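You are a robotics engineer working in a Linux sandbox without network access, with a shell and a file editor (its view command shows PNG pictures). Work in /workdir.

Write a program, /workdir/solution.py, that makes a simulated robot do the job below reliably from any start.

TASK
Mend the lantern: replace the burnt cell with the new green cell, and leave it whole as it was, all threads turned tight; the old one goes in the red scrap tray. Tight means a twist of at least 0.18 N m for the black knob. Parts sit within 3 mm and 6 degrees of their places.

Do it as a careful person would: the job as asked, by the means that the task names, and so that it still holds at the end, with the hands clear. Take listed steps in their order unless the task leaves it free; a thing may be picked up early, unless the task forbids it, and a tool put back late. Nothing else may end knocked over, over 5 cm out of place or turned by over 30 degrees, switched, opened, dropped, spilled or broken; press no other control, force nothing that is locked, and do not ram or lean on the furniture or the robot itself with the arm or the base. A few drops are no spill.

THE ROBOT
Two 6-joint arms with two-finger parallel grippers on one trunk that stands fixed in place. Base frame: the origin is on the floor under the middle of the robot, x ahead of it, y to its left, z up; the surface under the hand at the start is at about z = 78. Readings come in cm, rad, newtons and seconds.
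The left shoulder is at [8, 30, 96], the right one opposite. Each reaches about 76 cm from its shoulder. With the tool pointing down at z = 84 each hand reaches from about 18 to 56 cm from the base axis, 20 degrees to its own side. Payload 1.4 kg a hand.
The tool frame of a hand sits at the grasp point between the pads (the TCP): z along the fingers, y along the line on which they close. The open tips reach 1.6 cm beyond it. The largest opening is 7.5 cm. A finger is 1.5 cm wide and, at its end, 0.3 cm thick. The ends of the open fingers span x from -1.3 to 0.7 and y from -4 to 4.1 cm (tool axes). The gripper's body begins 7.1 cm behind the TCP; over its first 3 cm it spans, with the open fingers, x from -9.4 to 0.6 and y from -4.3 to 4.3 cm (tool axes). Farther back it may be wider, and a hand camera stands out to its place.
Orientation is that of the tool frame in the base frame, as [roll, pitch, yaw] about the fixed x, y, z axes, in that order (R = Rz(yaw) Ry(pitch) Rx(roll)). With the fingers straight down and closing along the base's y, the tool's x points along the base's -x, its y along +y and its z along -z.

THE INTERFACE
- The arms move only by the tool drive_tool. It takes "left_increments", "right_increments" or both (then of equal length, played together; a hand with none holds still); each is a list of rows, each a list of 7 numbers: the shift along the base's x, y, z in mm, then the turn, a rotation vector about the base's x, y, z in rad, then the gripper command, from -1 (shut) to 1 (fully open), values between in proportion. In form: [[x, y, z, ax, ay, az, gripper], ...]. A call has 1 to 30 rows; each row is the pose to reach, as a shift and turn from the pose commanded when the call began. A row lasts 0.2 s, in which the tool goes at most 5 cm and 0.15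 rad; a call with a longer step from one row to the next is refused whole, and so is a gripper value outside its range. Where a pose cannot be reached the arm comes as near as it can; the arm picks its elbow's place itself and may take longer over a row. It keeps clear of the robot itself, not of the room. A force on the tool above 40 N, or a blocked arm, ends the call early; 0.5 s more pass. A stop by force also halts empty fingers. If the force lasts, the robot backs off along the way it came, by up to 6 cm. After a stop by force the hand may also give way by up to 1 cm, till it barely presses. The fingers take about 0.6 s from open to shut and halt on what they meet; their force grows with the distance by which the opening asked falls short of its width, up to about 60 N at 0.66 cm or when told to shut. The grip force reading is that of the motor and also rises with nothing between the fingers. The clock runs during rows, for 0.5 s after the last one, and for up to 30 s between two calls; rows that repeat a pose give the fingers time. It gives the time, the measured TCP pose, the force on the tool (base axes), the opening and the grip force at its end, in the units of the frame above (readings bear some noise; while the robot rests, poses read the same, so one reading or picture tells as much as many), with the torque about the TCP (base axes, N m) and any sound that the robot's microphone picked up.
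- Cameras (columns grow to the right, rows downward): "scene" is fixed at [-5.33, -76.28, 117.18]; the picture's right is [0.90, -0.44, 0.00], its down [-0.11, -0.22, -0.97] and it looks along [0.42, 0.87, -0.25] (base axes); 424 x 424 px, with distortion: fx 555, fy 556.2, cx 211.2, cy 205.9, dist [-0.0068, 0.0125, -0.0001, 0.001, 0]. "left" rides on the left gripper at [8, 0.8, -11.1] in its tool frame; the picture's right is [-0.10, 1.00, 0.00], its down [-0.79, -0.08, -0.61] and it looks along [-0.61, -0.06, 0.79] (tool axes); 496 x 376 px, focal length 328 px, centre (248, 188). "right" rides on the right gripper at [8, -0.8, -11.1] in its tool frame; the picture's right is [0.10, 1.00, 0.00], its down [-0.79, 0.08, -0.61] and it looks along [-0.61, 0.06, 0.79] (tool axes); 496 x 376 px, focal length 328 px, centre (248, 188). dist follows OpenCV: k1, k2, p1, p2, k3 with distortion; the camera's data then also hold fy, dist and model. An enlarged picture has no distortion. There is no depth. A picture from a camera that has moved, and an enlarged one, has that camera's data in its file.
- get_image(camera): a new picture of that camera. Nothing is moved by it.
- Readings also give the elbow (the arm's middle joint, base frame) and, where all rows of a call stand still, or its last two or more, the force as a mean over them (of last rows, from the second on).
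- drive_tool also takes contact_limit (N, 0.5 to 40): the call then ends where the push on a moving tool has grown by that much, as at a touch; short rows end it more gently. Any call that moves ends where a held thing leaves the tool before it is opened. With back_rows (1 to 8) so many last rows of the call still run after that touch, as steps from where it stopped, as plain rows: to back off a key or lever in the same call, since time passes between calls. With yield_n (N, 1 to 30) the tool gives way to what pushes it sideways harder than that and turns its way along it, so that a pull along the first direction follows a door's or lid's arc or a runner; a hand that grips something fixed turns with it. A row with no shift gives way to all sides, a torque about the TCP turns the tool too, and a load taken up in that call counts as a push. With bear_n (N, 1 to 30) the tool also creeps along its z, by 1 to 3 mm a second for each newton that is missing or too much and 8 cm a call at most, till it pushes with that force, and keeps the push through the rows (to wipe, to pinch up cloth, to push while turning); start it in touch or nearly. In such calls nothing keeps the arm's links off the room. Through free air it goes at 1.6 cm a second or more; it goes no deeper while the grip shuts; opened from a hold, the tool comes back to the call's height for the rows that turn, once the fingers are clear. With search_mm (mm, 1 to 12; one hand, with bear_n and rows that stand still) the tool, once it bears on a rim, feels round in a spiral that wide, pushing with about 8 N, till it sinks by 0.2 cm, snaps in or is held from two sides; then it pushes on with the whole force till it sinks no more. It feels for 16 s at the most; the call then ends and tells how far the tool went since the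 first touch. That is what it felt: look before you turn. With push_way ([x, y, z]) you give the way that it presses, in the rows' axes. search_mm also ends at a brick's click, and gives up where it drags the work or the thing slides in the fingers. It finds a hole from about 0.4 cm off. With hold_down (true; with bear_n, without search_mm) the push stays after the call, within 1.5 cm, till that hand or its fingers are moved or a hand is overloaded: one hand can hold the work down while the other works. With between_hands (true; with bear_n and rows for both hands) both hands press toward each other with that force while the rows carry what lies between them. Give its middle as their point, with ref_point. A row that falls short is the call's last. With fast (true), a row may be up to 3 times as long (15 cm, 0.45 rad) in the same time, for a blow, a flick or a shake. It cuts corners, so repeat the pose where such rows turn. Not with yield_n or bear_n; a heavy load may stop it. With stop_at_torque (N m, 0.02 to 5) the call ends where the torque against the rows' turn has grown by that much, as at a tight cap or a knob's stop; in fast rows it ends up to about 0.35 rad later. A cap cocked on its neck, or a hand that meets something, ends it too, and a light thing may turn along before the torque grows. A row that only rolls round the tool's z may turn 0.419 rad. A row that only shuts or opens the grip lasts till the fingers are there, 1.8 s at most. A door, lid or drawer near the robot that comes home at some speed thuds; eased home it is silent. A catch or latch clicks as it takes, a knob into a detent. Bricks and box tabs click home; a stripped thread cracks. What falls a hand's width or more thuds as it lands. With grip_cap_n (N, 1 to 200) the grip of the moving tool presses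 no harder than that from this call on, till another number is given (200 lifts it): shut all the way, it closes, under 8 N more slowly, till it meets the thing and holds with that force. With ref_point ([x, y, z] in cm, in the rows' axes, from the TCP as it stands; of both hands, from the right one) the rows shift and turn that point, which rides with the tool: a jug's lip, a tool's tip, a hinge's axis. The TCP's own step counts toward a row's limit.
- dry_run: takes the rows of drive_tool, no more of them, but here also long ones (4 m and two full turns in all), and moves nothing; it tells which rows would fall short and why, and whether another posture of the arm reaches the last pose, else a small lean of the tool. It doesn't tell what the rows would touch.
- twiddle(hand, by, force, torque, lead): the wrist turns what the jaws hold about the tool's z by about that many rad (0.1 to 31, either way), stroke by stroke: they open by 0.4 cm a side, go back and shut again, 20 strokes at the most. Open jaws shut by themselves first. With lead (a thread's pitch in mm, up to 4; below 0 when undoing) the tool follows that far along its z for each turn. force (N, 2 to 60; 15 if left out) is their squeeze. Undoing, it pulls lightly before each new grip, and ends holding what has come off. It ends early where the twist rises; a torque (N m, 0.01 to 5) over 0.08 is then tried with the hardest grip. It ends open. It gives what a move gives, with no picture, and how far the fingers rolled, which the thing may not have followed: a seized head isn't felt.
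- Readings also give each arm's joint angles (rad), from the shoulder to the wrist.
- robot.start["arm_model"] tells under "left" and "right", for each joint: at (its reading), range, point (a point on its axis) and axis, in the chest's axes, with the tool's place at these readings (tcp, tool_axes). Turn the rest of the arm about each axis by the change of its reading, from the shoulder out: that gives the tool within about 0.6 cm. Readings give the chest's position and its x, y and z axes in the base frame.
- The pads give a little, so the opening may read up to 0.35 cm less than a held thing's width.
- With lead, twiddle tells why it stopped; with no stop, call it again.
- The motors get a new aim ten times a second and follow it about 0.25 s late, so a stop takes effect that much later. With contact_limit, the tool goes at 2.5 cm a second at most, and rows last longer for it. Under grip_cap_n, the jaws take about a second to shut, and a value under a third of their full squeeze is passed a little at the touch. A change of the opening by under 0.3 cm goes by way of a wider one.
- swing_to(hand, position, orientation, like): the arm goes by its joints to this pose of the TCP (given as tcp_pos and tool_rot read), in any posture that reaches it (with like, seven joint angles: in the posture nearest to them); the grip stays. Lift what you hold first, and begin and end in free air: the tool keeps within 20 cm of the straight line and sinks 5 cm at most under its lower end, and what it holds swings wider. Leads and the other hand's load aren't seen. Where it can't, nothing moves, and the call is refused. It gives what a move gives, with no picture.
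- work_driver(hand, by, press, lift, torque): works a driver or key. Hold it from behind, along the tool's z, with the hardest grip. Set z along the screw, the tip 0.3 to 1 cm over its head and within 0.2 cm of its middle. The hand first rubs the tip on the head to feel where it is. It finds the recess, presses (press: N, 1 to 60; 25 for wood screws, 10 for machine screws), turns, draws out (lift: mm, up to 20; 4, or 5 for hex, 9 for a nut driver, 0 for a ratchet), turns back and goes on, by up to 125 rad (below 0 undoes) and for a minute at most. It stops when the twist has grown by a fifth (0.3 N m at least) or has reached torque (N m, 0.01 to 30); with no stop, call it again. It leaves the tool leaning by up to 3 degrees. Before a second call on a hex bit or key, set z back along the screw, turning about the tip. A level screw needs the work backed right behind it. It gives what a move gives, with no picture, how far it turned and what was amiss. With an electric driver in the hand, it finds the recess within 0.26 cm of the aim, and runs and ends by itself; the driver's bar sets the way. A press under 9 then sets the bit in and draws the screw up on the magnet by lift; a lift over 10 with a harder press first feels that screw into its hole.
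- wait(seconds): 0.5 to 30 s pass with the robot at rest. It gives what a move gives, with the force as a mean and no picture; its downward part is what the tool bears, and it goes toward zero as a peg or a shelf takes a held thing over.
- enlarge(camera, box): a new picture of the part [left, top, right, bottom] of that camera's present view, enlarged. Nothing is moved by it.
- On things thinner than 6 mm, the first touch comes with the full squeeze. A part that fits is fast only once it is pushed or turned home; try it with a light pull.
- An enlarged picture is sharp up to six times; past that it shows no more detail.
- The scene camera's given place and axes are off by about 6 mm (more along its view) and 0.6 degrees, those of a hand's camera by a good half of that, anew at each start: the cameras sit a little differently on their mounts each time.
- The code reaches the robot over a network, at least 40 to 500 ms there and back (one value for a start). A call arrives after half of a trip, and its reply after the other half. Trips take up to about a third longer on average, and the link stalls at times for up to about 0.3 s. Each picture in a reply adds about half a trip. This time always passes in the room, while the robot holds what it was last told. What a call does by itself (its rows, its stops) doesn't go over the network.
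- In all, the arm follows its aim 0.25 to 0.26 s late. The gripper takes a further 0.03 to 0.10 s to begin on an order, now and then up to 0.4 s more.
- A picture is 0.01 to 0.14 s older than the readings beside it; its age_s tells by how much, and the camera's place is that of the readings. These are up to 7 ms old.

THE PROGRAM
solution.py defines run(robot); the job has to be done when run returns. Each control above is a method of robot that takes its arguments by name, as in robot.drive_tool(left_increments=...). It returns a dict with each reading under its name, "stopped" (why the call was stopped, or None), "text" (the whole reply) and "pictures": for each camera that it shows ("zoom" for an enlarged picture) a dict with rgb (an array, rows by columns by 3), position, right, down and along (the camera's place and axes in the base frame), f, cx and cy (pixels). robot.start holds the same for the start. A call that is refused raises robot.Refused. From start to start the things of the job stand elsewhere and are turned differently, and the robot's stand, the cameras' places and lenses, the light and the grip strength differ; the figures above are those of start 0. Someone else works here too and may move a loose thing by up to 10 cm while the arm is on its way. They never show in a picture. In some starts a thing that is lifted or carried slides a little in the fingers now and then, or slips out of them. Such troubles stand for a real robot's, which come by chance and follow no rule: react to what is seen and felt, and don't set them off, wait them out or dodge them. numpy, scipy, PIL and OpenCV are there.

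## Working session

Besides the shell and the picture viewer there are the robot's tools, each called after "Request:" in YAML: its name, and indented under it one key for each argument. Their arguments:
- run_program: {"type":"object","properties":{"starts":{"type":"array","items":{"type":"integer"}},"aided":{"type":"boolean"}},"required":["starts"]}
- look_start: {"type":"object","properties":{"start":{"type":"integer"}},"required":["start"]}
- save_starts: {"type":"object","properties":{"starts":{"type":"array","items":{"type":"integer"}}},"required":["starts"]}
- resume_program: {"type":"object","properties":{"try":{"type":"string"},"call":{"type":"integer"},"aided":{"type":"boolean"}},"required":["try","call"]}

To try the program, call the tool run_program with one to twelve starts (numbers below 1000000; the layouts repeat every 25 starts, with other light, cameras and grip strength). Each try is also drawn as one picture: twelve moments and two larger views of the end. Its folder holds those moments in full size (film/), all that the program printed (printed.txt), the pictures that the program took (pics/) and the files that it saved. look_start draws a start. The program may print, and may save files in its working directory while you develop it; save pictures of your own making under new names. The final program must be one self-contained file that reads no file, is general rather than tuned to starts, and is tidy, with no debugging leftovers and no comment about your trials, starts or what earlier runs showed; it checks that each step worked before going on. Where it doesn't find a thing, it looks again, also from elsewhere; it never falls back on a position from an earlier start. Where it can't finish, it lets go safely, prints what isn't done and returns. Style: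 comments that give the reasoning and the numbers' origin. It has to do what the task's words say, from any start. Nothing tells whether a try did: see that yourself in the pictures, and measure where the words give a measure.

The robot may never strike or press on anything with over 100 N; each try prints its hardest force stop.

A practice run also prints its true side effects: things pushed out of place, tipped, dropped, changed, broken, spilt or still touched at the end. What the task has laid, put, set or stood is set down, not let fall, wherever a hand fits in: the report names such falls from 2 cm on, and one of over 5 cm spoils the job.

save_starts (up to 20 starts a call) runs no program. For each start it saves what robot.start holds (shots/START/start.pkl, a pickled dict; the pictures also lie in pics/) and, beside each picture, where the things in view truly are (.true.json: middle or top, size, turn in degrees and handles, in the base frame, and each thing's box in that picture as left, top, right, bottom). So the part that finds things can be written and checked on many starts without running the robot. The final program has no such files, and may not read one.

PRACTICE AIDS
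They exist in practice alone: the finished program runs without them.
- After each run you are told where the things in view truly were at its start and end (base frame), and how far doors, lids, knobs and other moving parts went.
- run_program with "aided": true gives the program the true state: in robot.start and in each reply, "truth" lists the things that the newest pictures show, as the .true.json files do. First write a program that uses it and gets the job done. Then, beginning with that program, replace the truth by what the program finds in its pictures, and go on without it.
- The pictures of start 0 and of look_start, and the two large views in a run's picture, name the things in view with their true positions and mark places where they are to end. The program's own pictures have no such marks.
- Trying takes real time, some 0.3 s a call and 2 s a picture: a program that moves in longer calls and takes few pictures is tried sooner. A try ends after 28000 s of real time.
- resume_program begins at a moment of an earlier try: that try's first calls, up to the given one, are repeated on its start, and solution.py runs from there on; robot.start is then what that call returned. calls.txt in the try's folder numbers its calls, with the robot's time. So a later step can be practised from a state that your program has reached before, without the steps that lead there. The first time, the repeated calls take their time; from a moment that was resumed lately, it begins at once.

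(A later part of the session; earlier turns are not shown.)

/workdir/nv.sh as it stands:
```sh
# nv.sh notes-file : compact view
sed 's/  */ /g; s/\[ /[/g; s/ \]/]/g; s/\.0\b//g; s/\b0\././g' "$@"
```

```bash
cd /workdir; cat src/arm.py; cat src/parts.py
```

```text
from parts import *

# ------------------------------------------------------------------------------------------------
# The arm. Its readings come from the motors and put the tool some degrees off, so the true pose is
# reckoned from the joints and from a set of errors that is learnt by looking at the lantern.
# Its joints stick, so each is aimed past its goal by as much as it has been found to trail.
# ------------------------------------------------------------------------------------------------

REAL_JOINTS = [0, 1, 3, 4, 5, 6]  # the third of the seven that are listed never moves
# The errors: joint offsets (rad); flex of the big and the wrist joints (rad per N m); height (cm)
# and tilt of the stand; the camera's mount (cm, rad); and, learnt with them, the lantern's x and y.
OFFSET, FLEX, STAND, MOUNT, SPOT = slice(0, 6), slice(6, 8), slice(8, 11), slice(11, 17), slice(17, 19)
# Means and spreads as measured on this type of arm. The first joint's offset only turns the whole
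# scene, so it is held at nothing.
ERROR_MEAN = np.r_[np.zeros(6), 0.05 * DEG, 1.4 * DEG, 0.5, 0.3 * DEG, 1.2 * DEG, np.zeros(8)]
ERROR_SPREAD = np.r_[np.array([0.01, 1.5, 1.5, 5, 3, 4, 0.1, 0.6]) * DEG,
                     1.5, DEG, DEG, 0.25, 0.25, 0.35, [0.4 * DEG] * 3, 50, 50]
PLAY = np.array([0.22, 0.05, 0.05, 0.1, 0.12, 0.12]) * DEG  # half the backlash, measured by reversing
STIFFNESS = np.array([80, 80, 80, 10, 10, 10.0])  # N m per rad by which a motor is short of its aim
FRICTION = np.array([8, 18, 18, 14, 14, 14]) * 1e-3  # rad by which a moving motor trails its aim
# Corners of a finger's outline as the camera sees it (tool axes, y from the pad), and the lowest
# corner of the fingertips when the tool leans back.
FINGER = np.array([[0.3, 1.1, -1.8], [0.63, 0.18, 1.6], [0.38, 0, 1.6], [-0.82, -0.02, 1.38], [-3.7, 0.08, -2.2]])
TIP = np.array([0.5, 0, 1.6])
# Balls (x, y, z, radius) that fill the gripper's body, its camera and the wrist, and one finger.
HAND_BALLS = np.array([(x, y, -9.6, 3) for x in (-2, -6.6) for y in (-3.5, 0, 3.5)]
                      + [(8.6, 0.8, -12, 3), (3.5, 0, -12, 2.5), (-4.4, 0, -13, 4), (-6, 0, -17, 5), (-4.4, 0, -24, 5)])
FINGER_BALLS = np.array([(-0.2, 0.3, 1, 0.7), (-1, 0.7, -1, 1.3), (-1.8, 1.2, -3.5, 2), (-3, 1.5, -6, 2.5)])


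class Trouble(Exception):
    """A step didn't go as planned."""


class Chain:
    """The kinematics of an arm, as its motors know them."""

    def __init__(self, model, chest):
        self.zero, self.range = (np.array(model[k])[REAL_JOINTS] for k in ("at", "range"))
        self.points = chest(np.array(model["point"])[REAL_JOINTS])
        self.axes = np.array([unit(chest.R @ a) for a in np.array(model["axis"])[REAL_JOINTS]])
        u, _, v = np.linalg.svd(np.array(model["tool_axes"]).T)
        self.tool = chest @ Pose(model["tcp"], u @ v)

    def forward(self, q):
        """Tool pose, Jacobian, and a point on each joint's axis."""
        R, t, points, axes = np.eye(3), np.zeros(3), np.zeros((6, 3)), np.zeros((6, 3))
        for j in range(6):
            points[j], axes[j] = R @ self.points[j] + t, R @ self.axes[j]
            R = R @ rot(self.axes[j] * (q[j] - self.zero[j]))
            t = points[j] - R @ self.points[j]
        tool = Pose(t, R) @ self.tool
        return tool, np.vstack([np.cross(axes, tool.p - points).T, axes.T]), points

    def commanded(self, q):
        """The pose that aims the motors at these angles, kept a degree inside their ranges."""
        return self.forward(np.clip(q, *(self.range + [DEG, -DEG]).T))[0]

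    def inverse(self, goal, q):
        """Joint angles near q for a pose, and by how much (about cm) they miss it."""
        weight = np.array([1, 1, 1, 20, 20, 20.0])
        for _ in range(30):
            tool, J, _ = self.forward(q)
            miss = np.r_[goal.p - tool.p, rotvec(goal.R @ tool.R.T)] * weight
            if np.linalg.norm(miss) < 1e-3:
                break
            J = J * weight[:, None]
            step = np.linalg.solve(J.T @ J + 0.05 * np.eye(6), J.T @ miss)
            q = np.clip(q + step * min(1, 0.4 / np.abs(step).max()), *self.range.T)
        return q, np.linalg.norm(miss)

    def loads(self, q, press):
        """Joint torques (N m) from the links' weight, and those it takes to press down with the tool."""
        tool, J, p = self.forward(q)
        centres = np.array([p[0], (p[1] + p[2]) / 2, (p[2] + p[3]) / 2, (p[3] + p[4]) / 2, p[5], tool([-3.5, 0, -9])])
        kg = np.array([0, 1.4, 1.0, 0.45, 0.4, 0.6])  # estimates; the learnt flex makes up for their scale
        moments = np.array([kg[j:] @ (centres[j:] - p[j]) for j in range(6)]) / 100
        return (np.cross(moments, -9.81 * UP) * J[3:].T).sum(1), -J[2] * press / 100


class Hand:
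    def __init__(self, robot, side, start):
        self.robot, self.side = robot, side
        self.chain = Chain(start["arm_model"][side], Pose(start["chest position"], np.array(start["chest axes"]).T))
        self.shoulder = self.chain.points[0]
        self.q = self.posture = np.array(start[side + "_joint angles"])[REAL_JOINTS]
        self.errors, self.cov = ERROR_MEAN.copy(), np.diag(ERROR_SPREAD ** 2)
        self.drag = np.array([-FRICTION, FRICTION])  # when moving down and up
        self.slack, self.press, self.jaws, self.astray = np.zeros(6), 0.0, 1.0, False
        self.take(start)
        self.command = self.read
        self.wide = View(start["pictures"][side])
        self.bracket = self.read.inv() @ self.wide.read

    def take(self, reply):
        side = self.side
        self.reply, self.gap, self.twist = reply, reply[side + "_finger_gap"], reply[side + "_ft_torque"][2]
        self.read = Pose(reply[side + "_tcp_pos"], Rotation.from_euler("xyz", reply[side + "_tool_rot"]).as_matrix())
        # The joints are worked out from the read pose, so that a command made from them has no bias.
        q = self.chain.inverse(self.read, np.array(reply[side + "_joint angles"])[REAL_JOINTS])[0]
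        self.slack = np.clip(self.slack + self.q - q, -PLAY, PLAY)
        self.q = q

    # Where the tool truly is

    def stand(self, errors):
        dz, *tilt = errors[STAND]
        return Pose(UP * dz).turned(rot([*tilt, 0]), self.shoulder + UP * dz)

    def bend(self, q, press, errors):
        weight, pressing = self.chain.loads(q, press)
        return errors[OFFSET] + np.repeat(errors[FLEX], 3) * (weight - pressing)

    def tool_at(self, q, press, errors):
        return self.stand(errors) @ self.chain.forward(q + self.bend(q, press, errors))[0]

    def tool(self, errors=None):
        return self.tool_at(self.q + self.slack, self.press, self.errors if errors is None else errors)

    def motors(self, goal, q, press=0.0):
        """Motor angles for a true pose, and how far (rad) they keep from the limits; below 0 it's out of reach."""
        for _ in range(2):
            bend = self.bend(q, press, self.errors)
            links, miss = self.chain.inverse(self.stand(self.errors).inv() @ goal, q + bend)
            q = links - bend
        # The wrist's pitch is kept from its last 8 degrees, where the gripper nears the forearm.
        low, high = self.chain.range.T
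        return q, np.min([q - low, high - [0, 0, 0, 0.14, 0, 0] - q]) - 10 * miss

    def reaches(self, *goals, spare=0.03):
        return all(self.motors(goal, self.posture)[1] > spare for goal in goals)

    def balls(self, gap):
        fingers = FINGER_BALLS + [0, gap / 2, 0, 0]
        return np.vstack([HAND_BALLS, fingers, fingers * [1, -1, 1, 1]])

    def aimed(self, point, yaw, lean, what=TIP):
        """Tool pose that puts a point of the tool there; yaw counts from the way that leads from the shoulder."""
        R = turn(heading(point - self.shoulder) + yaw) @ rot([0, -lean * DEG, 0]) @ np.diag([-1.0, 1, -1])
        return Pose(point - R @ what, R)

    # Moving

    def send(self, commands, **options):
        """Plays motor-side poses as rows."""
        rows, last = [], self.command
        for goal in commands:
            steps = max(np.linalg.norm(goal.p - last.p) / 5, np.linalg.norm(rotvec(goal.R @ last.R.T)) / 0.15)
            n = int(steps / (2.9 if options.get("fast") else 0.97)) + 1
            rows += [last.toward(goal, (k + 1) / n) for k in range(n)]
            last = goal
        for first in range(0, len(rows), 30):
            part, origin = rows[first:first + 30], self.command
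            increments = [[*map(float, (r.p - origin.p) * 10), *map(float, rotvec(r.R @ origin.R.T)), self.jaws]
                          for r in part]
            self.take(self.robot.drive_tool(**{self.side + "_increments": increments}, **options))
            self.command = part[-1]
            if self.reply["stopped"] or "out of reach" in self.reply["text"]:
                self.command, self.astray = self.read, True
                raise Trouble(f"the arm was stopped: {self.reply['stopped'] or 'out of reach'}")

    def follow(self, goals, press=0.0, rest=2, **options):
        """Takes the true tool through these poses, pressing down with so many N."""
        before = self.q
        q, way, commands = self.q + self.slack, np.zeros(6), []
        for goal in goals:
            wanted, spare = self.motors(goal, q, press)
            if spare < -3:
                raise Trouble(f"the {self.side} arm cannot reach {goal.p.round(1)}")
            # A joint is neither started nor reversed for less than the 1.5 mrad that a slip takes it;
            # one that is to stay is aimed at the middle of its dead band.
            moves = (np.abs(wanted - q) > 0.0015) | ((wanted - q) * way > 0)
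            way, q = np.where(moves, np.sign(wanted - q), way), np.where(moves, wanted, q)
            aim = np.where(way == 0, before + self.drag.mean(0), q + way * PLAY + np.where(way > 0, *self.drag[::-1]))
            commands.append(self.chain.commanded(aim + self.chain.loads(q, press)[1] / STIFFNESS))
        free, self.press = not (press or self.press), press
        self.send(commands + commands[-1:] * rest, **options)
        if free and not self.astray:
            for j in np.flatnonzero((self.q - before) * way > 0.003):
                k = int(way[j] > 0)
                self.drag[k, j] += 0.6 * np.clip(aim[j] - self.q[j] - self.drag[k, j], -0.006, 0.006)
            self.drag = np.clip(self.drag, [-1.7 * FRICTION, 0.3 * FRICTION], [-0.3 * FRICTION, 1.7 * FRICTION])

    def go(self, *goals, step=3.0, **options):
        """Straight from pose to pose, at so many cm a row, and slower at the end."""
        rows = line([self.tool(), *goals], step)
        if len(rows) > 2:
            rows[-1:] = [rows[-2].toward(rows[-1], share) for share in (0.6, 0.9, 1)]
        self.follow(rows, **options)

    def settle(self, goal, within=0.12, tries=2):
        """Goes to a pose, and again if stick and slip left the tool more than so many cm off."""
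        for _ in range(tries):
            here = self.tool()
            if np.linalg.norm((here.p - goal.p) * [1, 1, 0.5]) < within and angle(here.axis, goal.axis) < 1:
                break
            self.go(goal, step=1.5)

    def relax(self):
        """Stops pushing, and stays where it is."""
        self.press = 0.0
        self.send([self.chain.commanded(self.q + self.drag.mean(0))])

    def find_command(self):
        """A stop leaves the commanded pose unknown by the joints' dead band. To and fro in free air tells it."""
        misses = []
        for way, drag in zip((-1, 1), self.drag):
            aim = self.q + 0.04 * way + drag
            self.send([self.chain.commanded(aim)] * 4)
            misses.append(aim - drag - self.q)
        self.command, self.astray = self.chain.forward(aim - np.mean(misses, 0))[0], False

    def open(self, gap):
        self.jaws = float(np.clip(gap / 3.75 - 1, -1, 1))
        self.send([self.command])

    def shut(self, force):
        self.jaws = -1.0
        self.send([self.command], grip_cap_n=force)

    # Looking and learning

    @staticmethod
    def mounted(errors):
        return Pose(errors[MOUNT][:3], rot(errors[MOUNT][3:]))

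    @property
    def eye(self):
        """The camera's pose in the tool's frame."""
        return self.bracket @ self.mounted(self.errors)

    def camera(self, view, errors):
        # An enlarged picture has axes of its own, but the mount's error is the same.
        return self.tool(errors) @ self.bracket @ self.mounted(errors) @ (self.read @ self.bracket).inv() @ view.read

    def look(self, point=None, radius=None):
        """A picture, or an enlarged one of so many cm round a point."""
        tool, wide = self.tool(), self.wide
        if point is None:
            picture = self.robot.get_image(camera=self.side)["pictures"][self.side]
        else:
            camera, size = tool @ self.eye, np.array([wide.w, wide.h])
            box = size * np.clip(2 * radius * wide.f[0] / np.linalg.norm(point - camera.p) / wide.h, 1 / 6, 1)
            corner = np.clip(wide.project(point, camera) - box / 2, 0, size - box)
            box = np.r_[corner, corner + box].astype(int).tolist()
            picture = self.robot.enlarge(camera=self.side, box=box)["pictures"]["zoom"]
        view = View(picture)
        view.pose = self.camera(view, self.errors)
        # The fingers and the gripper's front, drawn 1.5 mm too large, are masked out.
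        finger = np.array([(0.8, -0.15, 1.8), (-1, -0.15, 1.6), (0.8, 0.4, 1.8), (0.9, -0.2, -6), (0.9, 3.2, -6),
                           (-9, -0.2, -6)]) + [0, self.gap / 2, 0]
        for shape in (finger, finger * [1, -1, 1], list(product((0.9, -9.4), (-7, 7), [-6]))):
            cv2.fillConvexPoly(view.covered, cv2.convexHull(view.project(tool(shape)).round().astype(np.int32)), 1)
        return view

    def learn(self, miss):
        """Iterated Kalman update; miss(errors) is a residual in units of its own spread."""
        x, prior = self.errors.copy(), self.errors
        for _ in range(2):
            r = miss(x)
            J = np.array([miss(x + e * 1e-4) - r for e in np.eye(len(x))]).T / 1e-4
            gain = self.cov @ J.T @ np.linalg.inv(J @ self.cov @ J.T + np.eye(len(r)))
            x = prior - gain @ (r + J @ (prior - x))
        self.errors, self.cov = x, self.cov - gain @ J @ self.cov

    def learn_mount(self, view):
        """Finds how the camera sits from where the open fingers show. Tells whether they were found."""
        points, ways = [], []
        for side in (-1, 1):
            corners = (FINGER + [0, self.gap / 2, 0]) * [1, side, 1]
            for a, b, n in zip(corners, corners[1:], (12, 3, 6, 12)):
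                points.append(np.linspace(a, b, n + 2)[1:-1])
                ways.append(np.tile(unit(a - b) * side, (n, 1)))
        points, ways = np.vstack(points), np.vstack(ways)

        def pixels(mount, shift=0.0):
            return view.project(points + shift, self.bracket @ Pose(mount[:3], rot(mount[3:])))

        mount = self.errors[MOUNT].copy()
        for reach in (16, 12, 8, 5, 3, 2):
            uv = pixels(mount)
            normals = (pixels(mount, ways * 0.01) - uv)[:, ::-1] * [1, -1]
            normals /= np.linalg.norm(normals, axis=1)[:, None]
            offsets, strength = view.edges(uv, normals, np.full(len(uv), "dark"), reach)
            J = np.array([((pixels(mount + e * 1e-4) - uv) * normals).sum(1) / 1e-4 for e in np.eye(6)]).T
            change = robust(J, offsets, strength, 2 * ERROR_SPREAD[MOUNT], mount, reach)
            mount += change
        good = (np.abs(offsets - J @ change) < 0.7) & (strength > 0.08)
        found = min(side.mean() for side in np.split(good, 2)) > 0.55
        if found:
            self.learn(lambda x: ((pixels(x[MOUNT]) - uv) * normals).sum(1)[good] - offsets[good])
        return found

    def learn_upright(self, view, pose, height):
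        """Learns from the lantern, seen with this pose, which in truth stands upright on the board."""
        seen = view.pose.inv() @ pose

        def miss(errors):  # a fit is good to 1 mm at the height where most is seen, and to 0.3 degrees
            found = self.camera(view, errors) @ seen
            return np.r_[(found(UP * height) - at(errors[SPOT], BOARD_Z + height)) / 0.1, found.axis[:2] / (0.3 * DEG)]

        self.learn(miss)
        view.pose = self.camera(view, self.errors)
        return view.pose @ seen

    def doubt_spot(self, spread):
        """The lantern may have moved by so many cm."""
        self.cov[SPOT, SPOT] += np.eye(2) * spread ** 2
from vision import *

# ------------------------------------------------------------------------------------------------
# The parts, in cm from each one's own foot. These are the lantern's measures, taken from close-up
# pictures; a rounded edge is drawn a little short, as it shows.
# ------------------------------------------------------------------------------------------------

BOARD_Z = 78.8  # top of the rework board
BODY = [Cone(0, 0.3, 3.6, 3.6, "green"), Cone(0.3, 0.6, 3.6, 2.99, "green"), Cone(0.6, 4.68, 2.99, 2.99, "green", True),
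        Cone(4.68, 5.0, 2.7, 2.62, "green", bore=2.5)]
ROD = [Cone(5.0, 13.7, 0.3, 0.3, "any"), Cone(13.7, 14.68, 0.275, 0.275, "any"), Cone(14.68, 14.8, 0.275, 0.19, "any")]
TOWER = [Cone(0.03, 2.78, 2.99, 2.99, "green", True), Cone(2.78, 7.0, 2.7, 2.7, None)]  # with the clear globe on it
HAT = [Cone(0, 0.3, 2.4, 2.4, None), Cone(0.3, 0.5, 3.5, 3.5, "green"), Cone(0.5, 1.15, 3.5, 1.2, "green"),
       Cone(1.15, 2.23, 1.2, 1.2, "green", True)]
KNOB = [Cone(0, 1.42, 1.39, 1.39, "dark", True), Cone(1.42, 1.6, 1.39, 0.5, "dark")]
# A cell's can, the silver band and the rim above it, and the ring and button of its terminal.
GREEN_CELL = [Cone(z0, z1, r, r, "green", True) for z0, z1, r in
              ((0.03, 5.63, 0.92), (5.63, 6.25, 0.92), (6.25, 6.37, 0.9), (6.37, 6.38, 0.58), (6.38, 6.48, 0.37))]
ANY_CELL = [Cone(0.03, 6.37, 0.92, 0.92, "any")]
ROD_TOP = 14.8
WELL = np.array([1.45, 0, 0.45])  # a cell's foot in the lantern; the other well lies opposite
BUTTON = np.array([3.05, 0, 2.95])  # middle of the black button on the body's side
TRAY_FLOOR, TRAY_RIM = 0.4, 3.5  # above the board
PITCH, THREAD = 0.1, 6 * 360  # of the knob's thread (cm), and its length (degrees)
```

```bash
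cd /workdir; cat src/geo.py; cat src/vision.py; cat src/dev.py
```

```text
"""Mends the lantern, with the left arm alone.

The knob, the hat and the light tower come off and are stood on the board. The burnt cell goes to the
tray and the new one into its well. Then all goes back on, and the knob is turned tight.

Lengths are in cm, in the base frame. The tool's yaw counts from the way that leads from the shoulder,
and its lean from straight down, with the fingers pointing away from the shoulder; both are in degrees.
"""

from collections import namedtuple
from contextlib import suppress
from itertools import islice, product
from operator import itemgetter

import cv2
import numpy as np
from scipy.spatial.transform import Rotation

UP = np.array([0.0, 0.0, 1.0])
DEG = np.pi / 180


def unit(v):
    return v / np.linalg.norm(v)


def rot(v):
    """Rotation matrix of a rotation vector."""
    return cv2.Rodrigues(np.array(v, float))[0]


def rotvec(R):
    return Rotation.from_matrix(R).as_rotvec()


def turn(degrees):
    """Rotation about the vertical, anticlockwise from above."""
    return rot(UP * np.radians(degrees))


def swing(a, b):
    """Rotation vector of the shortest turn from direction a to direction b."""
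    c = np.cross(a, b)
    s = np.linalg.norm(c)
    return c * (np.arctan2(s, a @ b) / s) if s > 1e-9 else np.zeros(3)


def angle(a, b):
    return np.degrees(np.linalg.norm(swing(unit(a), unit(b))))


def wrap(degrees):
    return (degrees + 180.0) % 360.0 - 180.0


def heading(v):
    return np.degrees(np.arctan2(v[1], v[0]))


def at(xy, z):
    return np.array([xy[0], xy[1], z], float)


def across(axis):
    """Two unit vectors square to an axis."""
    e = unit(np.cross(axis, [0.0, 1.0, 0.0] if abs(axis[1]) < 0.9 else [1.0, 0.0, 0.0]))
    return e, np.cross(axis, e)


class Pose:
    """A rigid placement: x -> R x + p."""

    def __init__(self, p=(0, 0, 0), R=np.eye(3)):
        self.p, self.R = np.array(p, float), np.array(R, float)

    def __call__(self, x):
        return np.asarray(x, float) @ self.R.T + self.p

    def __matmul__(self, other):
        return Pose(self(other.p), self.R @ other.R)

    def inv(self):
        return Pose(-self.R.T @ self.p, self.R.T)

    @property
    def axis(self):
        return self.R[:, 2]

    @property
    def yaw(self):
        return heading(self.R[:, 0])

    def shifted(self, d):
        return Pose(self.p + d, self.R)

    def raised(self, h):
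        """Slid along its own axis."""
        return self.shifted(self.axis * h)

    def turned(self, R, about):
        return Pose(about + R @ (self.p - about), R @ self.R)

    def toward(self, other, share):
        return Pose(self.p + (other.p - self.p) * share,
                    rot(rotvec(other.R @ self.R.T) * share) @ self.R)


def line(poses, step):
    """Poses along the straight lines between these, at most so many cm and 0.11 rad apart."""
    rows = []
    for a, b in zip(poses, poses[1:]):
        n = int(max(np.linalg.norm(b.p - a.p) / step, np.linalg.norm(rotvec(b.R @ a.R.T)) / 0.11)) + 1
        rows += [a.toward(b, (k + 1) / n) for k in range(n)]
    return rows
from geo import *

# ------------------------------------------------------------------------------------------------
# Seeing. Everything that is handled is round, so it is modelled as a stack of cones, and its pose
# is found by laying the stack's outline on the edges in a picture.
# ------------------------------------------------------------------------------------------------

# look: what tells its edge from the surroundings ("green", "dark", "any" contrast, or None for
# none); shaded: its edges also show against its own colour; bore: radius of an opening at its top.
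Cone = namedtuple("Cone", "z0 z1 r0 r1 look shaded bore", defaults=(False, 0.0))
NEAR = 4  # px; so near to where an edge belongs, any contrast is taken for it


def lifted(cones, h):
    return [c._replace(z0=c.z0 + h, z1=c.z1 + h) for c in cones]


def looking(cones, look):
    return [c._replace(look=look) for c in cones]


class Thing:
    def __init__(self, name, cones, pose=None):
        self.name, self.cones, self.pose = name, cones, pose

    def placed(self, pose):
        return Thing(self.name, self.cones, pose)

    def swollen(self, by):
        cones = [Cone(c.z0 - by, c.z1 + by, c.r0 + by, c.r1 + by, c.look) for c in self.cones]
        return Thing(self.name, cones, self.pose)

    @property
    def height(self):
        return max(c.z1 for c in self.cones)

    @property
    def radius(self):
        return max(max(c.r0, c.r1) for c in self.cones)

    def distance(self, points):
        """How far points are from it, with each cone taken for a cylinder."""
        x = self.pose.inv()(points)
        out, z = np.hypot(x[:, 0], x[:, 1]), x[:, 2]
        return np.min([np.hypot(np.maximum(out - max(c.r0, c.r1), 0), z - z.clip(c.z0, c.z1)) for c in self.cones], 0)

    def hides(self, eye, points, look=None):
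        """Which lines of sight pass through it (through its cones of one look, if that is given)."""
        inverse = self.pose.inv()
        o = inverse(eye)
        d = inverse(points) - o
        dz = np.where(np.abs(d[:, 2]) < 1e-6, 1e-6, d[:, 2])
        hidden = np.zeros(len(points), bool)
        for c in self.cones:
            if look and c.look != look:
                continue
            t0, t1 = (c.z0 - o[2]) / dz, (c.z1 - o[2]) / dz
            near, far = np.maximum(np.minimum(t0, t1), 0), np.minimum(np.maximum(t0, t1), 1)
            # A t^2 + 2 B t + C is negative where the line is inside the cone.
            taper = (c.r1 - c.r0) / (c.z1 - c.z0)
            r, dr = c.r0 + taper * (o[2] - c.z0), taper * d[:, 2]
            A, B, C = (d[:, :2] ** 2).sum(1) - dr ** 2, d[:, :2] @ o[:2] - r * dr, o[:2] @ o[:2] - r ** 2
            deepest = np.clip(-B / np.where(np.abs(A) < 1e-9, 1e-9, A), near, np.maximum(near, far))
            inside = np.min([A * t * t + 2 * B * t + C for t in (near, far, deepest)], 0) < 0
            hidden |= (near < far) & inside & (np.hypot(*(o[:2] + t1[:, None] * d[:, :2]).T) >= c.bore)
        return hidden

    def outline(self, eye, others=(), shading=False, step=0.2):
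        """Points of its outline as seen from the eye, their outward normals, and their looks."""
        o = self.pose.inv()(eye)
        rows, owners = [], []
        for c in self.cones:
            if c.look is None:
                continue
            for r, z in ((c.r0, c.z0), (c.r1, c.z1)):
                a = np.linspace(0, 2 * np.pi, max(16, int(2 * np.pi * r / step)), endpoint=False)
                out = np.c_[np.cos(a), np.sin(a), 0 * a]
                rows.append(np.c_[out * r + UP * z, np.cross(UP, out), out])
            grazing = (c.r0 + (c.r1 - c.r0) * (o[2] - c.z0) / (c.z1 - c.z0)) / np.hypot(*o[:2])
            n = int((c.z1 - c.z0) / step)
            for side in (-1, 1) if abs(grazing) < 1 and n else ():
                a = np.arctan2(o[1], o[0]) + side * np.arccos(grazing)
                out = np.array([np.cos(a), np.sin(a), 0])
                low, high = out * c.r0 + UP * c.z0, out * c.r1 + UP * c.z1
                line = low + np.outer((np.arange(n) + 0.5) / n, high - low)
                rows.append(np.c_[line, np.tile(np.r_[unit(high - low), out], (n, 1))])
            owners += [c] * (sum(map(len, rows)) - len(owners))
        rows, looks = np.vstack(rows), np.array([c.look for c in owners])
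        points, along, out = self.pose(rows[:, :3]), rows[:, 3:6] @ self.pose.R.T, rows[:, 6:] @ self.pose.R.T
        normals = np.cross(points - eye, along)
        normals *= (np.sign((normals * out).sum(1) + 1e-12) / np.linalg.norm(normals, axis=1))[:, None]
        # An edge shows if nothing stands before it; before its own colour it shows by shading only.
        keep, inner = np.ones(len(points), bool), np.zeros(len(points), bool)
        behind = eye + 3 * (points + 0.1 * normals - eye)
        for thing in (self, *others):
            keep &= ~thing.hides(eye, points + 0.02 * normals)
            for look in set(looks):
                inner |= (looks == look) & thing.hides(eye, behind, look)
        keep &= ~inner | [shading and c.shaded for c in owners]
        return points[keep], normals[keep], np.where(inner, "shade", looks)[keep]


class View:
    """A picture with its camera; pose is where the camera is believed to be, read where it is told to be."""

    def __init__(self, picture):
        u, _, v = np.linalg.svd(np.array([picture["right"], picture["down"], picture["along"]], float).T)
        self.pose = self.read = Pose(picture["position"], u @ v)
        self.f = np.array([picture["f"], picture.get("fy", picture["f"])], float)
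        self.centre = np.array([picture["cx"], picture["cy"]]) - 0.5  # counted from a pixel's middle
        self.rgb = np.asarray(picture["rgb"], np.float32)
        self.h, self.w = self.rgb.shape[:2]
        if "dist" in picture:
            lens = np.vstack([np.c_[np.diag(self.f), self.centre], [0, 0, 1]])
            self.rgb = cv2.undistort(self.rgb, lens, np.array(picture["dist"], float))
        self.covered = np.zeros((self.h, self.w), np.uint8)  # by the gripper itself
        self.sharp = cv2.GaussianBlur(self.rgb, (0, 0), 0.5)
        # Ratios and logarithms, so that the light's strength drops out; the added constants keep
        # the grain of dark pixels down. A clear edge is a step of 0.2 to 0.5 in any of them.
        soft = cv2.GaussianBlur(self.rgb, (0, 0), 0.8)
        r, g, b = np.moveaxis(soft, 2, 0)
        light = soft.mean(2) + 15
        self.maps = {"green": (g - (r + b) / 2) / light, "red": (r - np.maximum(g, b) - np.abs(g - b)) / light,
                     "dark": -0.45 * np.log(soft.max(2) + 12), "any": 0.3 * np.log(soft + 12)}

    def project(self, points, pose=None):
        pose = pose or self.pose
        x = (np.asarray(points) - pose.p) @ pose.R
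        return x[..., :2] / np.maximum(x[..., 2:], 1e-3) * self.f + self.centre

    def ray(self, uv):
        return np.concatenate([(uv - self.centre) / self.f, np.ones(uv.shape[:-1] + (1,))], -1) @ self.pose.R.T

    def shows(self, uv):
        inside = ((uv > 3) & (uv < [self.w - 4, self.h - 4])).all(-1)
        u, v = np.moveaxis(np.where(inside[..., None], uv, 0).round().astype(int), -1, 0)
        return inside & (self.covered[v, u] == 0)

    def sample(self, image, uv):
        uv = np.clip(uv, -1, 1e4).astype(np.float32)
        return cv2.remap(image, uv[..., 0], uv[..., 1], cv2.INTER_LINEAR, borderMode=cv2.BORDER_REPLICATE)

    def value(self, look, points):
        """How much the picture has that look where these points show."""
        return self.sample(self.maps[look], self.project(points)[None])[0]

    def step(self, look, inner, outer):
        """How much more the picture has that look at the inner than at the outer pixels."""
        image = self.maps["any" if look == "shade" else look]
        change = self.sample(image, inner) - self.sample(image, outer)
        return np.linalg.norm(change, axis=2) if image.ndim == 3 else change

    def edges(self, uv, normals, looks, reach):
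        """Along each normal, how far off (px) the nearest clear edge of that look lies, and its strength."""
        shifts = np.arange(-reach - 1, reach + 1.01, 0.5)
        offsets, strength = np.zeros(len(uv)), np.zeros(len(uv))
        for look in set(looks):
            mine = looks == look
            n = normals[mine, None]
            lines = [uv[mine, None] + shifts[:, None] * n + aside * n[..., ::-1] * [1, -1] for aside in (-1.5, 0, 1.5)]
            steps, plain = (np.mean([self.step(kind, line - n, line + n) for line in lines], 0)
                            for kind in (look, "any"))
            if reach <= NEAR:
                steps = np.maximum(steps, plain / 2)
            best = np.argmax(np.minimum(steps, 0.25 + 0.2 * steps) * np.exp(-0.5 * (shifts / reach) ** 2), 1)
            # The maps aren't linear in the light and would shift the edge; the plain colours don't.
            slope = np.linalg.norm(sum(self.sample(self.sharp, line - n) - self.sample(self.sharp, line + n)
                                       for line in lines), axis=2)
            peak = np.argmax(slope * (np.abs(shifts - shifts[best, None]) <= 1.5), 1).clip(1, len(shifts) - 2)
            rows = np.arange(len(peak))
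            a, b, c = (slope[rows, peak + k] for k in (-1, 0, 1))
            offsets[mine] = shifts[peak] + 0.5 * np.clip((a - c) / np.minimum(2 * (a - 2 * b + c), -1e-6), -1, 1)
            strength[mine] = steps[rows, best]
        return offsets, strength

    def outline(self, thing, others, shading=False):
        """The part of a thing's outline that is in the picture."""
        points, normals, looks = thing.outline(self.pose.p, others, shading)
        shown = self.shows(self.project(points))
        return points[shown], normals[shown], looks[shown]

    def match(self, points, normals, looks, margin):
        """Scores, from 0 to 1, of many outlines (rows): the contrast between just inside and just outside."""
        inner, outer = (self.project(points + side * margin * normals) for side in (-1, 1))
        seen = self.shows(inner) & self.shows(outer)
        total = sum((np.clip(self.step(look, inner[:, looks == look], outer[:, looks == look]) / 0.2, 0, 1)
                     * seen[:, looks == look]).sum(1) for look in set(looks))
        return total / np.maximum(seen.sum(1), 0.7 * len(looks) + 1)

    def fit(self, thing, others, spread, aside=None):
        """The thing's pose in this picture, and the share of its outline that is then found on edges.

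        spread: how far off the pose it has may be: ahead, aside and up (cm), in pitch and roll (degrees).
        """
        up = thing.pose.axis
        ahead = unit(np.cross(self.pose.R[:, 0] if aside is None else aside, up))
        axes, spread = np.array([ahead, np.cross(up, ahead), up]), np.array(spread) * [1, 1, 1, DEG, DEG]
        points, normals, looks = self.outline(thing, others)
        if len(points) < 12:
            return thing.pose, 0.0
        # Things nearby offer wrong edges, so the fit starts from the pose it has and from the best
        # few of a grid of shifts, and the best ending is kept.
        margin = max(0.1, spread[:3].max() / 4)
        grid = np.array(list(product(*(np.arange(-n, n + 1) * margin for n in (2 * spread[:3] / margin).astype(int)))))
        some = slice(None, None, len(points) // 100 + 1)
        score = self.match(points[some] + (grid @ axes)[:, None], normals[some], looks[some], margin)
        score *= np.exp(-0.03 * ((grid / spread[:3]) ** 2).sum(1))
        starts = [np.zeros(3)] + [shift for shift in peaks(grid, score, 2.5 * margin, 2) if shift.any()]
        reach = 1.5 * margin * self.f[0] / np.linalg.norm(points.mean(0) - self.pose.p)
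        return max((self.refine(thing, others, axes, spread, shift, reach) for shift in starts), key=lambda r: r[0])[1:]

    def refine(self, thing, others, axes, spread, shift, first_reach):
        middle = UP * (thing.height + min(c.z0 for c in thing.cones)) / 2
        pose, tilts = thing.pose.shifted(shift @ axes), axes[[1, 0]]
        for reach in np.r_[np.geomspace(np.clip(first_reach, 5, 14), 3, 4), 2.5, 2.5]:
            points, normals, looks = self.outline(thing.placed(pose), others, reach <= NEAR)
            if np.sum(looks != "shade") < 12:
                return -np.inf, thing.pose, 0.0
            uv = self.project(points)
            ways = (normals @ self.pose.R)[:, :2]
            flat = np.linalg.norm(ways, axis=1)
            offsets, strength = self.edges(uv, ways / flat[:, None], looks, reach)
            pixels_per_cm = self.f[0] / ((points - self.pose.p) @ self.pose.axis) / flat
            J = np.c_[normals @ axes.T, np.cross(points - pose(middle), normals) @ tilts.T] * pixels_per_cm[:, None]
            gone = np.r_[axes @ (pose(middle) - thing.pose(middle)), tilts @ swing(thing.pose.axis, pose.axis)]
            change = robust(J, offsets, strength, spread, gone, reach)
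            pose = pose.turned(rot(change[3:] @ tilts), pose(middle)).shifted(change[:3] @ axes)
        miss, found = np.abs(offsets - J @ change), strength > 0.07
        merit = np.mean(found * np.exp(-0.5 * miss ** 2)) - 0.005 * np.sum(((gone + change) / spread) ** 2)
        return merit, pose, np.mean((found & (miss < 1.3))[looks != "shade"])

    def search(self, thing, feet, margin):
        """The few of many places on one level where the thing, standing upright, suits the picture best."""
        eye = self.pose.p
        feet = feet[self.shows(self.project(feet + UP * thing.height / 2))]
        if not len(feet):
            return []
        # One outline serves for all places, once it is turned to face the camera.
        away = feet[:, :2] - eye[:2]
        distance = np.linalg.norm(away, axis=1)
        points, normals, looks = thing.placed(Pose()).outline(
            np.array([-np.median(distance), 0, eye[2] - feet[0, 2]]), step=thing.radius / 4)
        ahead = np.c_[away / distance[:, None], np.zeros(len(feet))]
        axes = np.stack([ahead, np.cross(UP, ahead), np.tile(UP, (len(feet), 1))], 1)
        score = self.match(feet[:, None] + points @ axes, normals @ axes, looks, margin)
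        return peaks(feet, score, 2 * thing.radius, 4, 0.45)


def peaks(places, score, apart, count, least=0.0):
    found = []
    while len(found) < count and score.max() > least:
        found.append(places[np.argmax(score)])
        score = score * (np.linalg.norm(places - found[-1], axis=1) > apart)
    return found


def robust(J, offsets, strength, spread, gone, reach):
    """Least squares for edge offsets (px), with faint and stray edges weighted down."""
    change, prior = np.zeros(J.shape[1]), np.diag(spread ** -2.0)
    for scale in (reach, reach / 2, max(0.6, reach / 4), max(0.5, reach / 5)):
        # Neighbouring edge points err together, so each counts as if it were 2 px off.
        weight = np.clip((strength - 0.03) / 0.08, 0, 1) / (1 + ((offsets - J @ change) / scale) ** 2) ** 2 / 4
        change = np.linalg.solve(J.T @ (J * weight[:, None]) + prior, J.T @ (weight * offsets) - prior @ gone)
    return change
from job import *
import pickle, time, traceback
np.set_printoptions(precision=2,suppress=True,linewidth=220)
J=[None];LAST={}
def note(*a):
    with open('notes.txt','a') as f: print(*a,file=f)
def plain(v): return (v.p,v.R) if isinstance(v,Pose) else v
def dump(**d):
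    with open('log.pkl','ab') as f: pickle.dump({k:plain(v) for k,v in d.items()},f)
SHORT={'black knob':'K','lantern body':'B','lantern hat':'H','lantern globe':'G','light tower':'T','green cell':'gc','burnt cell':'bc','red scrap tray':'tray'}
def tru(*names):
    ts=[t for t in LAST.get('truth') or [] if t['name'] in SHORT and 'centre' in t and (not names or SHORT[t['name']] in names)]
    return ' | '.join(f"{SHORT[t['name']]} {' '.join('%g'%x for x in t['centre'])} y{t.get('yaw',0):g}"+(f" t{t['tilt']}" if t.get('tilt') else '') for t in ts)
class Spy:
    def __init__(s,robot): s.r=robot;s.start=robot.start;s.Refused=robot.Refused;s.n=0
    def __getattr__(s,name):
        def call(**kw):
            r=getattr(s.r,name)(**kw);s.n+=1
            if name!='drive_tool': LAST['truth']=r.get('truth');LAST['n']=s.n
            else:
                extra=[x for x in r['text'].split('\n') if x and not x.startswith(('left_','right_','chest','t:','left joints','right joints','head pan','stops so far'))]
                if extra or r['stopped']: note('   !!',s.n,r['stopped'],extra)
            return r
        return call
def wrap_method(cls,name,before=None,after=None):
    f=getattr(cls,name)
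    def g(self,*a,**k):
        if before: before(self,*a,**k)
        r=f(self,*a,**k)
        if after: after(self,r,*a,**k)
        return r
    setattr(cls,name,g)
def hook():
    def after_follow(h,r,goals,press=0,**k):
        T=h.tool();g=goals[-1];e=T.p-g.p;a=ahead(g)
        note('      mv',h.robot.n,'t',h.reply['t'],'tip',T(TIP)-UP*BOARD_Z,'err',np.array([e@a,e@np.cross(UP,a),e[2]]),np.degrees(rotvec(T.R@g.R.T)).round(1),'P',press,'F',np.array(h.reply[h.side+'_wrist_force']).round(0),'Tz',h.twist,'gap',h.gap)
    wrap_method(Hand,'follow',after=after_follow)
    def after_look(h,v,*a,**k):
        j=J[0];v.n=LAST['n']
        dump(kind='look',side=h.side,n=v.n,r={k:x for k,x in h.reply.items() if k not in('pictures','arm_model')},tool=h.tool(),pose=v.pose,errors=h.errors.copy(),truth=LAST['truth'])
    wrap_method(Hand,'look',after=after_look)
    wrap_method(Hand,'shut',after=lambda h,r,f:note('    shut',f,h.gap,h.reply['left_grip_force']))
    def after_fit(v,r,thing,others,spread,aside=None):
        p=r[0];m=UP*thing.height/2
        note('    fit',getattr(v,'n',0),thing.name,'sp',spread[0],'share %.2f'%r[1],'foot',p.p-UP*BOARD_Z,'tilt',np.degrees(p.axis[:2]).round(1),'moved',p(m)-thing.pose(m))
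        dump(kind='fit',n=getattr(v,'n',0),name=thing.name,cones=[tuple(c) for c in thing.cones],prior=thing.pose,found=p,share=r[1],view=v.pose,spread=spread,aside=aside,others=[(o.name,[tuple(c) for c in o.cones],plain(o.pose)) for o in others])
    wrap_method(View,'fit',after=after_fit)
    def state(j,r,*a,**k):
        rel=j.body.inv()(j.pose(j.held).p) if j.held else ''
        note('   = rel',rel,'head %.0f'%heading(j.body.R[:,0]),'||',tru())
    wrap_method(Bench,'see_lantern',after=state);wrap_method(Bench,'see_part',after=lambda j,r,p,d:p.where!='lantern' and state(j,r))
    wrap_method(Bench,'see_held',after=lambda j,r,*a:note('   = held',j.in_hand.p,'pitch %.1f'%(angle(j.in_hand.axis,-UP)-j.lean),'||',tru()))
    def fmt(x): return x.name if isinstance(x,Thing) else ('%.1f'%x if isinstance(x,float) else '' if isinstance(x,(View,Pose,tuple)) else x)
    for n in 'find take lift lower let_go set_down park fetch line_up insert straddle regrip shift_lantern free_hand take_stock find_part'.split():
        wrap_method(Job,n,before=lambda j,*a,n=n,**k:note('  >',n,*map(fmt,a)))
    for n in 'work_spot see_button see_wells see_tray seat_miss knob_comes_off way_in tray_place ground_is tray_holds_cell'.split():
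        wrap_method(Job,n,after=lambda j,r,*a,n=n,**k:note('  <',n,r,*map(fmt,a),'rise %.0f'%j.undone))
    wrap_method(Job,'plan_strokes',after=lambda j,r,*a:note('  < span',j.span,j.knob.lean,np.degrees(j.hand.errors[:8]),j.hand.errors[8],j.hand.errors[11:14]))
    wrap_method(Job,'plan',after=lambda j,r,g:(r[1]<-.3) and note('  < TIGHT WAY',r[1],len(r[0])))
    wrap_method(Hand,'find_command',after=lambda h,r:note('  < find_command'))
    f=Trouble.__init__
    def init(s,*a): f(s,*a);note(' ## TROUBLE',*a)
    Trouble.__init__=init
    def attempt(j,step,f=Job.attempt):
        k=j.done=getattr(j,'done',-1)+1
        if not(RESUME and k<RESUME['k']): note('STEP',k,step.__name__ if 'lambda' not in step.__name__ else j.steps()[k][0],'call',j.robot.n,'t',j.hand.reply['t'],'real %.0f'%(time.time()-T0))
        if RESUME and k<RESUME['k']: return
        save(j,k);f(j,step)
    Job.attempt=attempt
    wrap_method(Job,'__init__',after=lambda j,r,robot:(J.__setitem__(0,j),RESUME and restore(j)))
def pack(o):
    return {k:('A',v[0],v[1].p,v[1].R) if k=='anchor' and v else ('P',v.p,v.R) if isinstance(v,Pose) else ('N',v.name) if isinstance(v,Part) else ('V',v) for k,v in o.__dict__.items() if k not in('robot','hand','chain','wide','reply','cones','parts','done','mouth','grip','width','force')}
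def save(j,k):
    st={a:b for a,b in j.robot.start.items() if a not in('pictures','truth')};st['pictures']={'left':{a:b for a,b in j.robot.start['pictures']['left'].items() if a!='rgb'}}
    pickle.dump(dict(k=k,n=j.robot.n,start=st,hand=pack(j.hand),job=pack(j),parts=[pack(p) for p in j.parts]),open(f'cp_{k}.pkl','wb'))
def restore(j):
    P={p.name:p for p in j.parts};j.robot.n=RESUME['n']
    for o,d in[(j.hand,RESUME['hand']),(j,RESUME['job'])]+list(zip(j.parts,RESUME['parts'])):
        for k,v in d.items(): setattr(o,k,(v[1],Pose(*v[2:])) if v[0]=='A' else Pose(*v[1:]) if v[0]=='P' else P[v[1]] if v[0]=='N' else v[1])
RESUME=None
T0=time.time();run0=run
def run(robot):
    hook()
    spy=Spy(robot)
    if RESUME: spy.start=RESUME['start'];spy.start['pictures']['left']['rgb']=np.zeros((376,496,3),np.uint8)
    try: run0(spy)
    except Exception:
        note(traceback.format_exc());print(traceback.format_exc()[-600:])
    note('END t',J[0].hand.reply['t'],'real %.0f'%(time.time()-T0))
```

```bash
cd /workdir; cat creep.py; python3 creep.py 021 019 | cut -c1-220; cat st.sh cv.sh sum.sh ov.sh; ls runs/021_start125 runs/021_start125/film
```

```text
import re,glob,sys
for d in sorted(sum((glob.glob(f'runs/{r}_start*') for r in sys.argv[1:]),[])):
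    L=open(d+'/notes.txt').read().split('\n');out=[];last=None;x0=None;pend=None
    for l in L:
        m=re.search(r'B ([\d.]+) ([-\d.]+) ([\d.]+) y',l)
        if m:
            last=float(m[1]),float(m[2]);x0=x0 or last[0]-13
        k=l.split()[1] if l.startswith('STEP') else None
        if last and (k in('4','5','8','10','12','13','14') or '> shift_lantern' in l): out.append('%s:%.1f'%(k or 's',last[0]-x0))
    print(d[5:].replace('start',''),' '.join(out))
019_76 4:13.0 5:13.3 s:13.3 8:12.6 s:12.6 10:12.6 12:12.7 13:12.6 s:12.6 14:12.1
019_77 s:13.0 4:5.1 5:5.1 s:5.1 8:4.1 s:4.1 10:3.4 12:3.5 13:2.7 s:2.7 14:12.2
019_78 4:13.0 5:12.8 s:12.8 8:12.1 s:12.2 10:11.2 12:11.3 13:10.9 s:10.9 14:12.0
019_81 4:13.0 5:13.0 s:13.0 8:12.2 s:12.2 10:11.2 12:11.2 13:11.1 s:11.1 14:12.1
019_83 4:13.0 5:12.9 s:12.9 8:12.3 s:12.3 10:11.8 12:11.8 13:11.2 s:11.2 14:11.9
019_84 s:13.0 4:3.6 5:3.6 s:3.6 8:2.8 s:2.8 10:1.9 12:1.9 13:1.4 s:1.4 14:12.1
019_85 4:13.0 5:12.9 s:12.9 8:12.3 s:12.4 10:11.8 12:11.8 13:10.8 s:10.8 14:12.2
019_89 s:13.0 4:4.8 5:4.7 s:4.7 8:4.2 s:4.2 10:3.5 12:3.6 13:3.5 s:3.5 14:12.0
019_92 4:13.0 5:13.1 s:13.1 8:12.6 s:12.6 10:11.7 12:11.7 13:11.4 s:11.4 14:12.5
019_97 s:13.0 4:4.8 5:4.6 s:4.6 8:4.1 s:4.1 10:3.6 12:3.7 13:2.8 s:2.8 14:12.4
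019_98 s:13.0 4:5.0 5:4.6 s:4.6 8:4.2 s:4.2 10:3.6 12:3.7 13:2.8 s:2.8 14:12.2
019_99 s:13.0 4:3.4 5:3.3 s:3.3 8:2.7 s:2.7 10:2.1 12:2.1 13:0.8 s:0.8 14:12.1
021_125 4:13.0 5:12.0 s:12.0 8:11.5 s:11.5 10:11.1
021_129 s:13.0 4:5.9 5:6.0 s:6.0 8:5.4 s:5.4 10:4.8 12:4.8 13:4.0 s:4.0 14:12.1
021_130 s:13.0 4:3.5 5:3.1 s:3.2 8:2.5 s:2.5 10:2.2 12:2.2
021_133 4:13.0 5:12.7 s:12.7 8:12.3 s:12.3 10:11.4 12:11.4 13:10.8 s:10.8 14:11.9
021_134 s:13.0 4:3.1 5:3.1 s:3.1 8:2.2 s:2.3 s:1.4 10:0.8 12:0.8
021_135 4:13.0 5:13.0 s:13.0 8:12.3 s:12.3 10:11.3 12:11.3 13:10.3 s:10.3 14:12.0
021_138 4:13.0 5:12.9 s:12.9 8:12.3 s:12.3 10:11.5 12:11.5 13:10.2 s:10.2 14:12.1
021_139 s:13.0 4:5.0 5:4.7 s:4.7 8:4.1 s:4.1 s:3.1 10:2.5 12:2.6 13:0.5 s:0.5 14:12.4
021_140 s:13.0 4:5.0 5:5.2 s:5.2 8:4.3 s:4.3 10:3.8 12:3.8 13:2.8 s:2.8 14:12.1
021_142 4:13.0 5:13.2 s:13.2 8:12.5 s:12.5 10:11.8 12:11.8 13:11.6 s:11.6 14:11.8
021_143 s:13.0 4:4.0 5:4.2 s:4.2 8:3.4 s:3.4 10:2.9 12:2.9 13:1.7 s:1.7 14:11.8
021_144 s:13.0 4:3.7 5:3.1 s:3.1 8:2.6 s:2.6 10:1.8 12:1.8 13:0.3 s:0.3 14:12.0
# st.sh run k : notes of one step
awk -v k="$2" '/^STEP/{on=($2==k)} on' runs/$1/notes.txt | grep -v 'None ..stops so far'
# compact: drop far things from truth
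sed 's/ | tray [^|]*//; s/ | G [^|]*//; s/ sp [0-9.]* share/ /; s/ F \[[^]]*\] Tz/ Tz/; s/ gap [0-9.]*$//; s/ t [0-9.]* tip/ tip/' | sh /workdir/nv.sh
# sum.sh NNN : troubles per try
for d in /workdir/runs/$1_start*; do echo "${d##*start}: $(grep -E 'TROUBLE|!!|^STEP' $d/notes.txt | grep -v 'None ..stops so far' | awk '/^STEP/{k=$2;next}{print "["k"]"$0}' | sed 's/ ## TROUBLE//; s/stopped in row [0-9]* (left hand)://' | grep -v 'the arm was stopped' | cut -c1-60 | sh /workdir/nv.sh | uniq -c | sed 's/^ *1 //; s/^ *//' | tr '\n' ';' | cut -c1-330) L$(grep -c '> line_up' $d/notes.txt) P$(grep -c 'knob_comes_off' $d/notes.txt) S$(grep -c '> shift' $d/notes.txt)"; done
# overview of a run
grep -v 'None ..stops so far' $1/notes.txt | grep -E 'STEP|TROUBLE|END|!!|^  > (line_up|shift|find|recover|park)|^  < (see_|knob_c)' | sed 's/ rise .*//; s/ call / c/; s/^STEP \([0-9]*\).* c\([0-9]*\) t \([0-9]*\).*/\n[\1] c\2 t\3/' | cut -c1-${2:-90} | sh nv.sh | tr '\n' ';' | sed 's/;;/\n/g; s/; /;/g'; echo
runs/021_start125:
calls.txt
cp_0.pkl
cp_1.pkl
cp_10.pkl
cp_11.pkl
cp_2.pkl
cp_3.pkl
cp_4.pkl
cp_5.pkl
cp_6.pkl
cp_7.pkl
cp_8.pkl
cp_9.pkl
film
film.png
log.pkl
notes.txt
pics
printed.txt
solution.py

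runs/021_start125/film:
00_0s.png
01_24s.png
02_68s.png
03_98s.png
04_126s.png
05_165s.png
06_248s.png
07_310s.png
08_389s.png
09_482s.png
10_666s.png
11_761s.png
```

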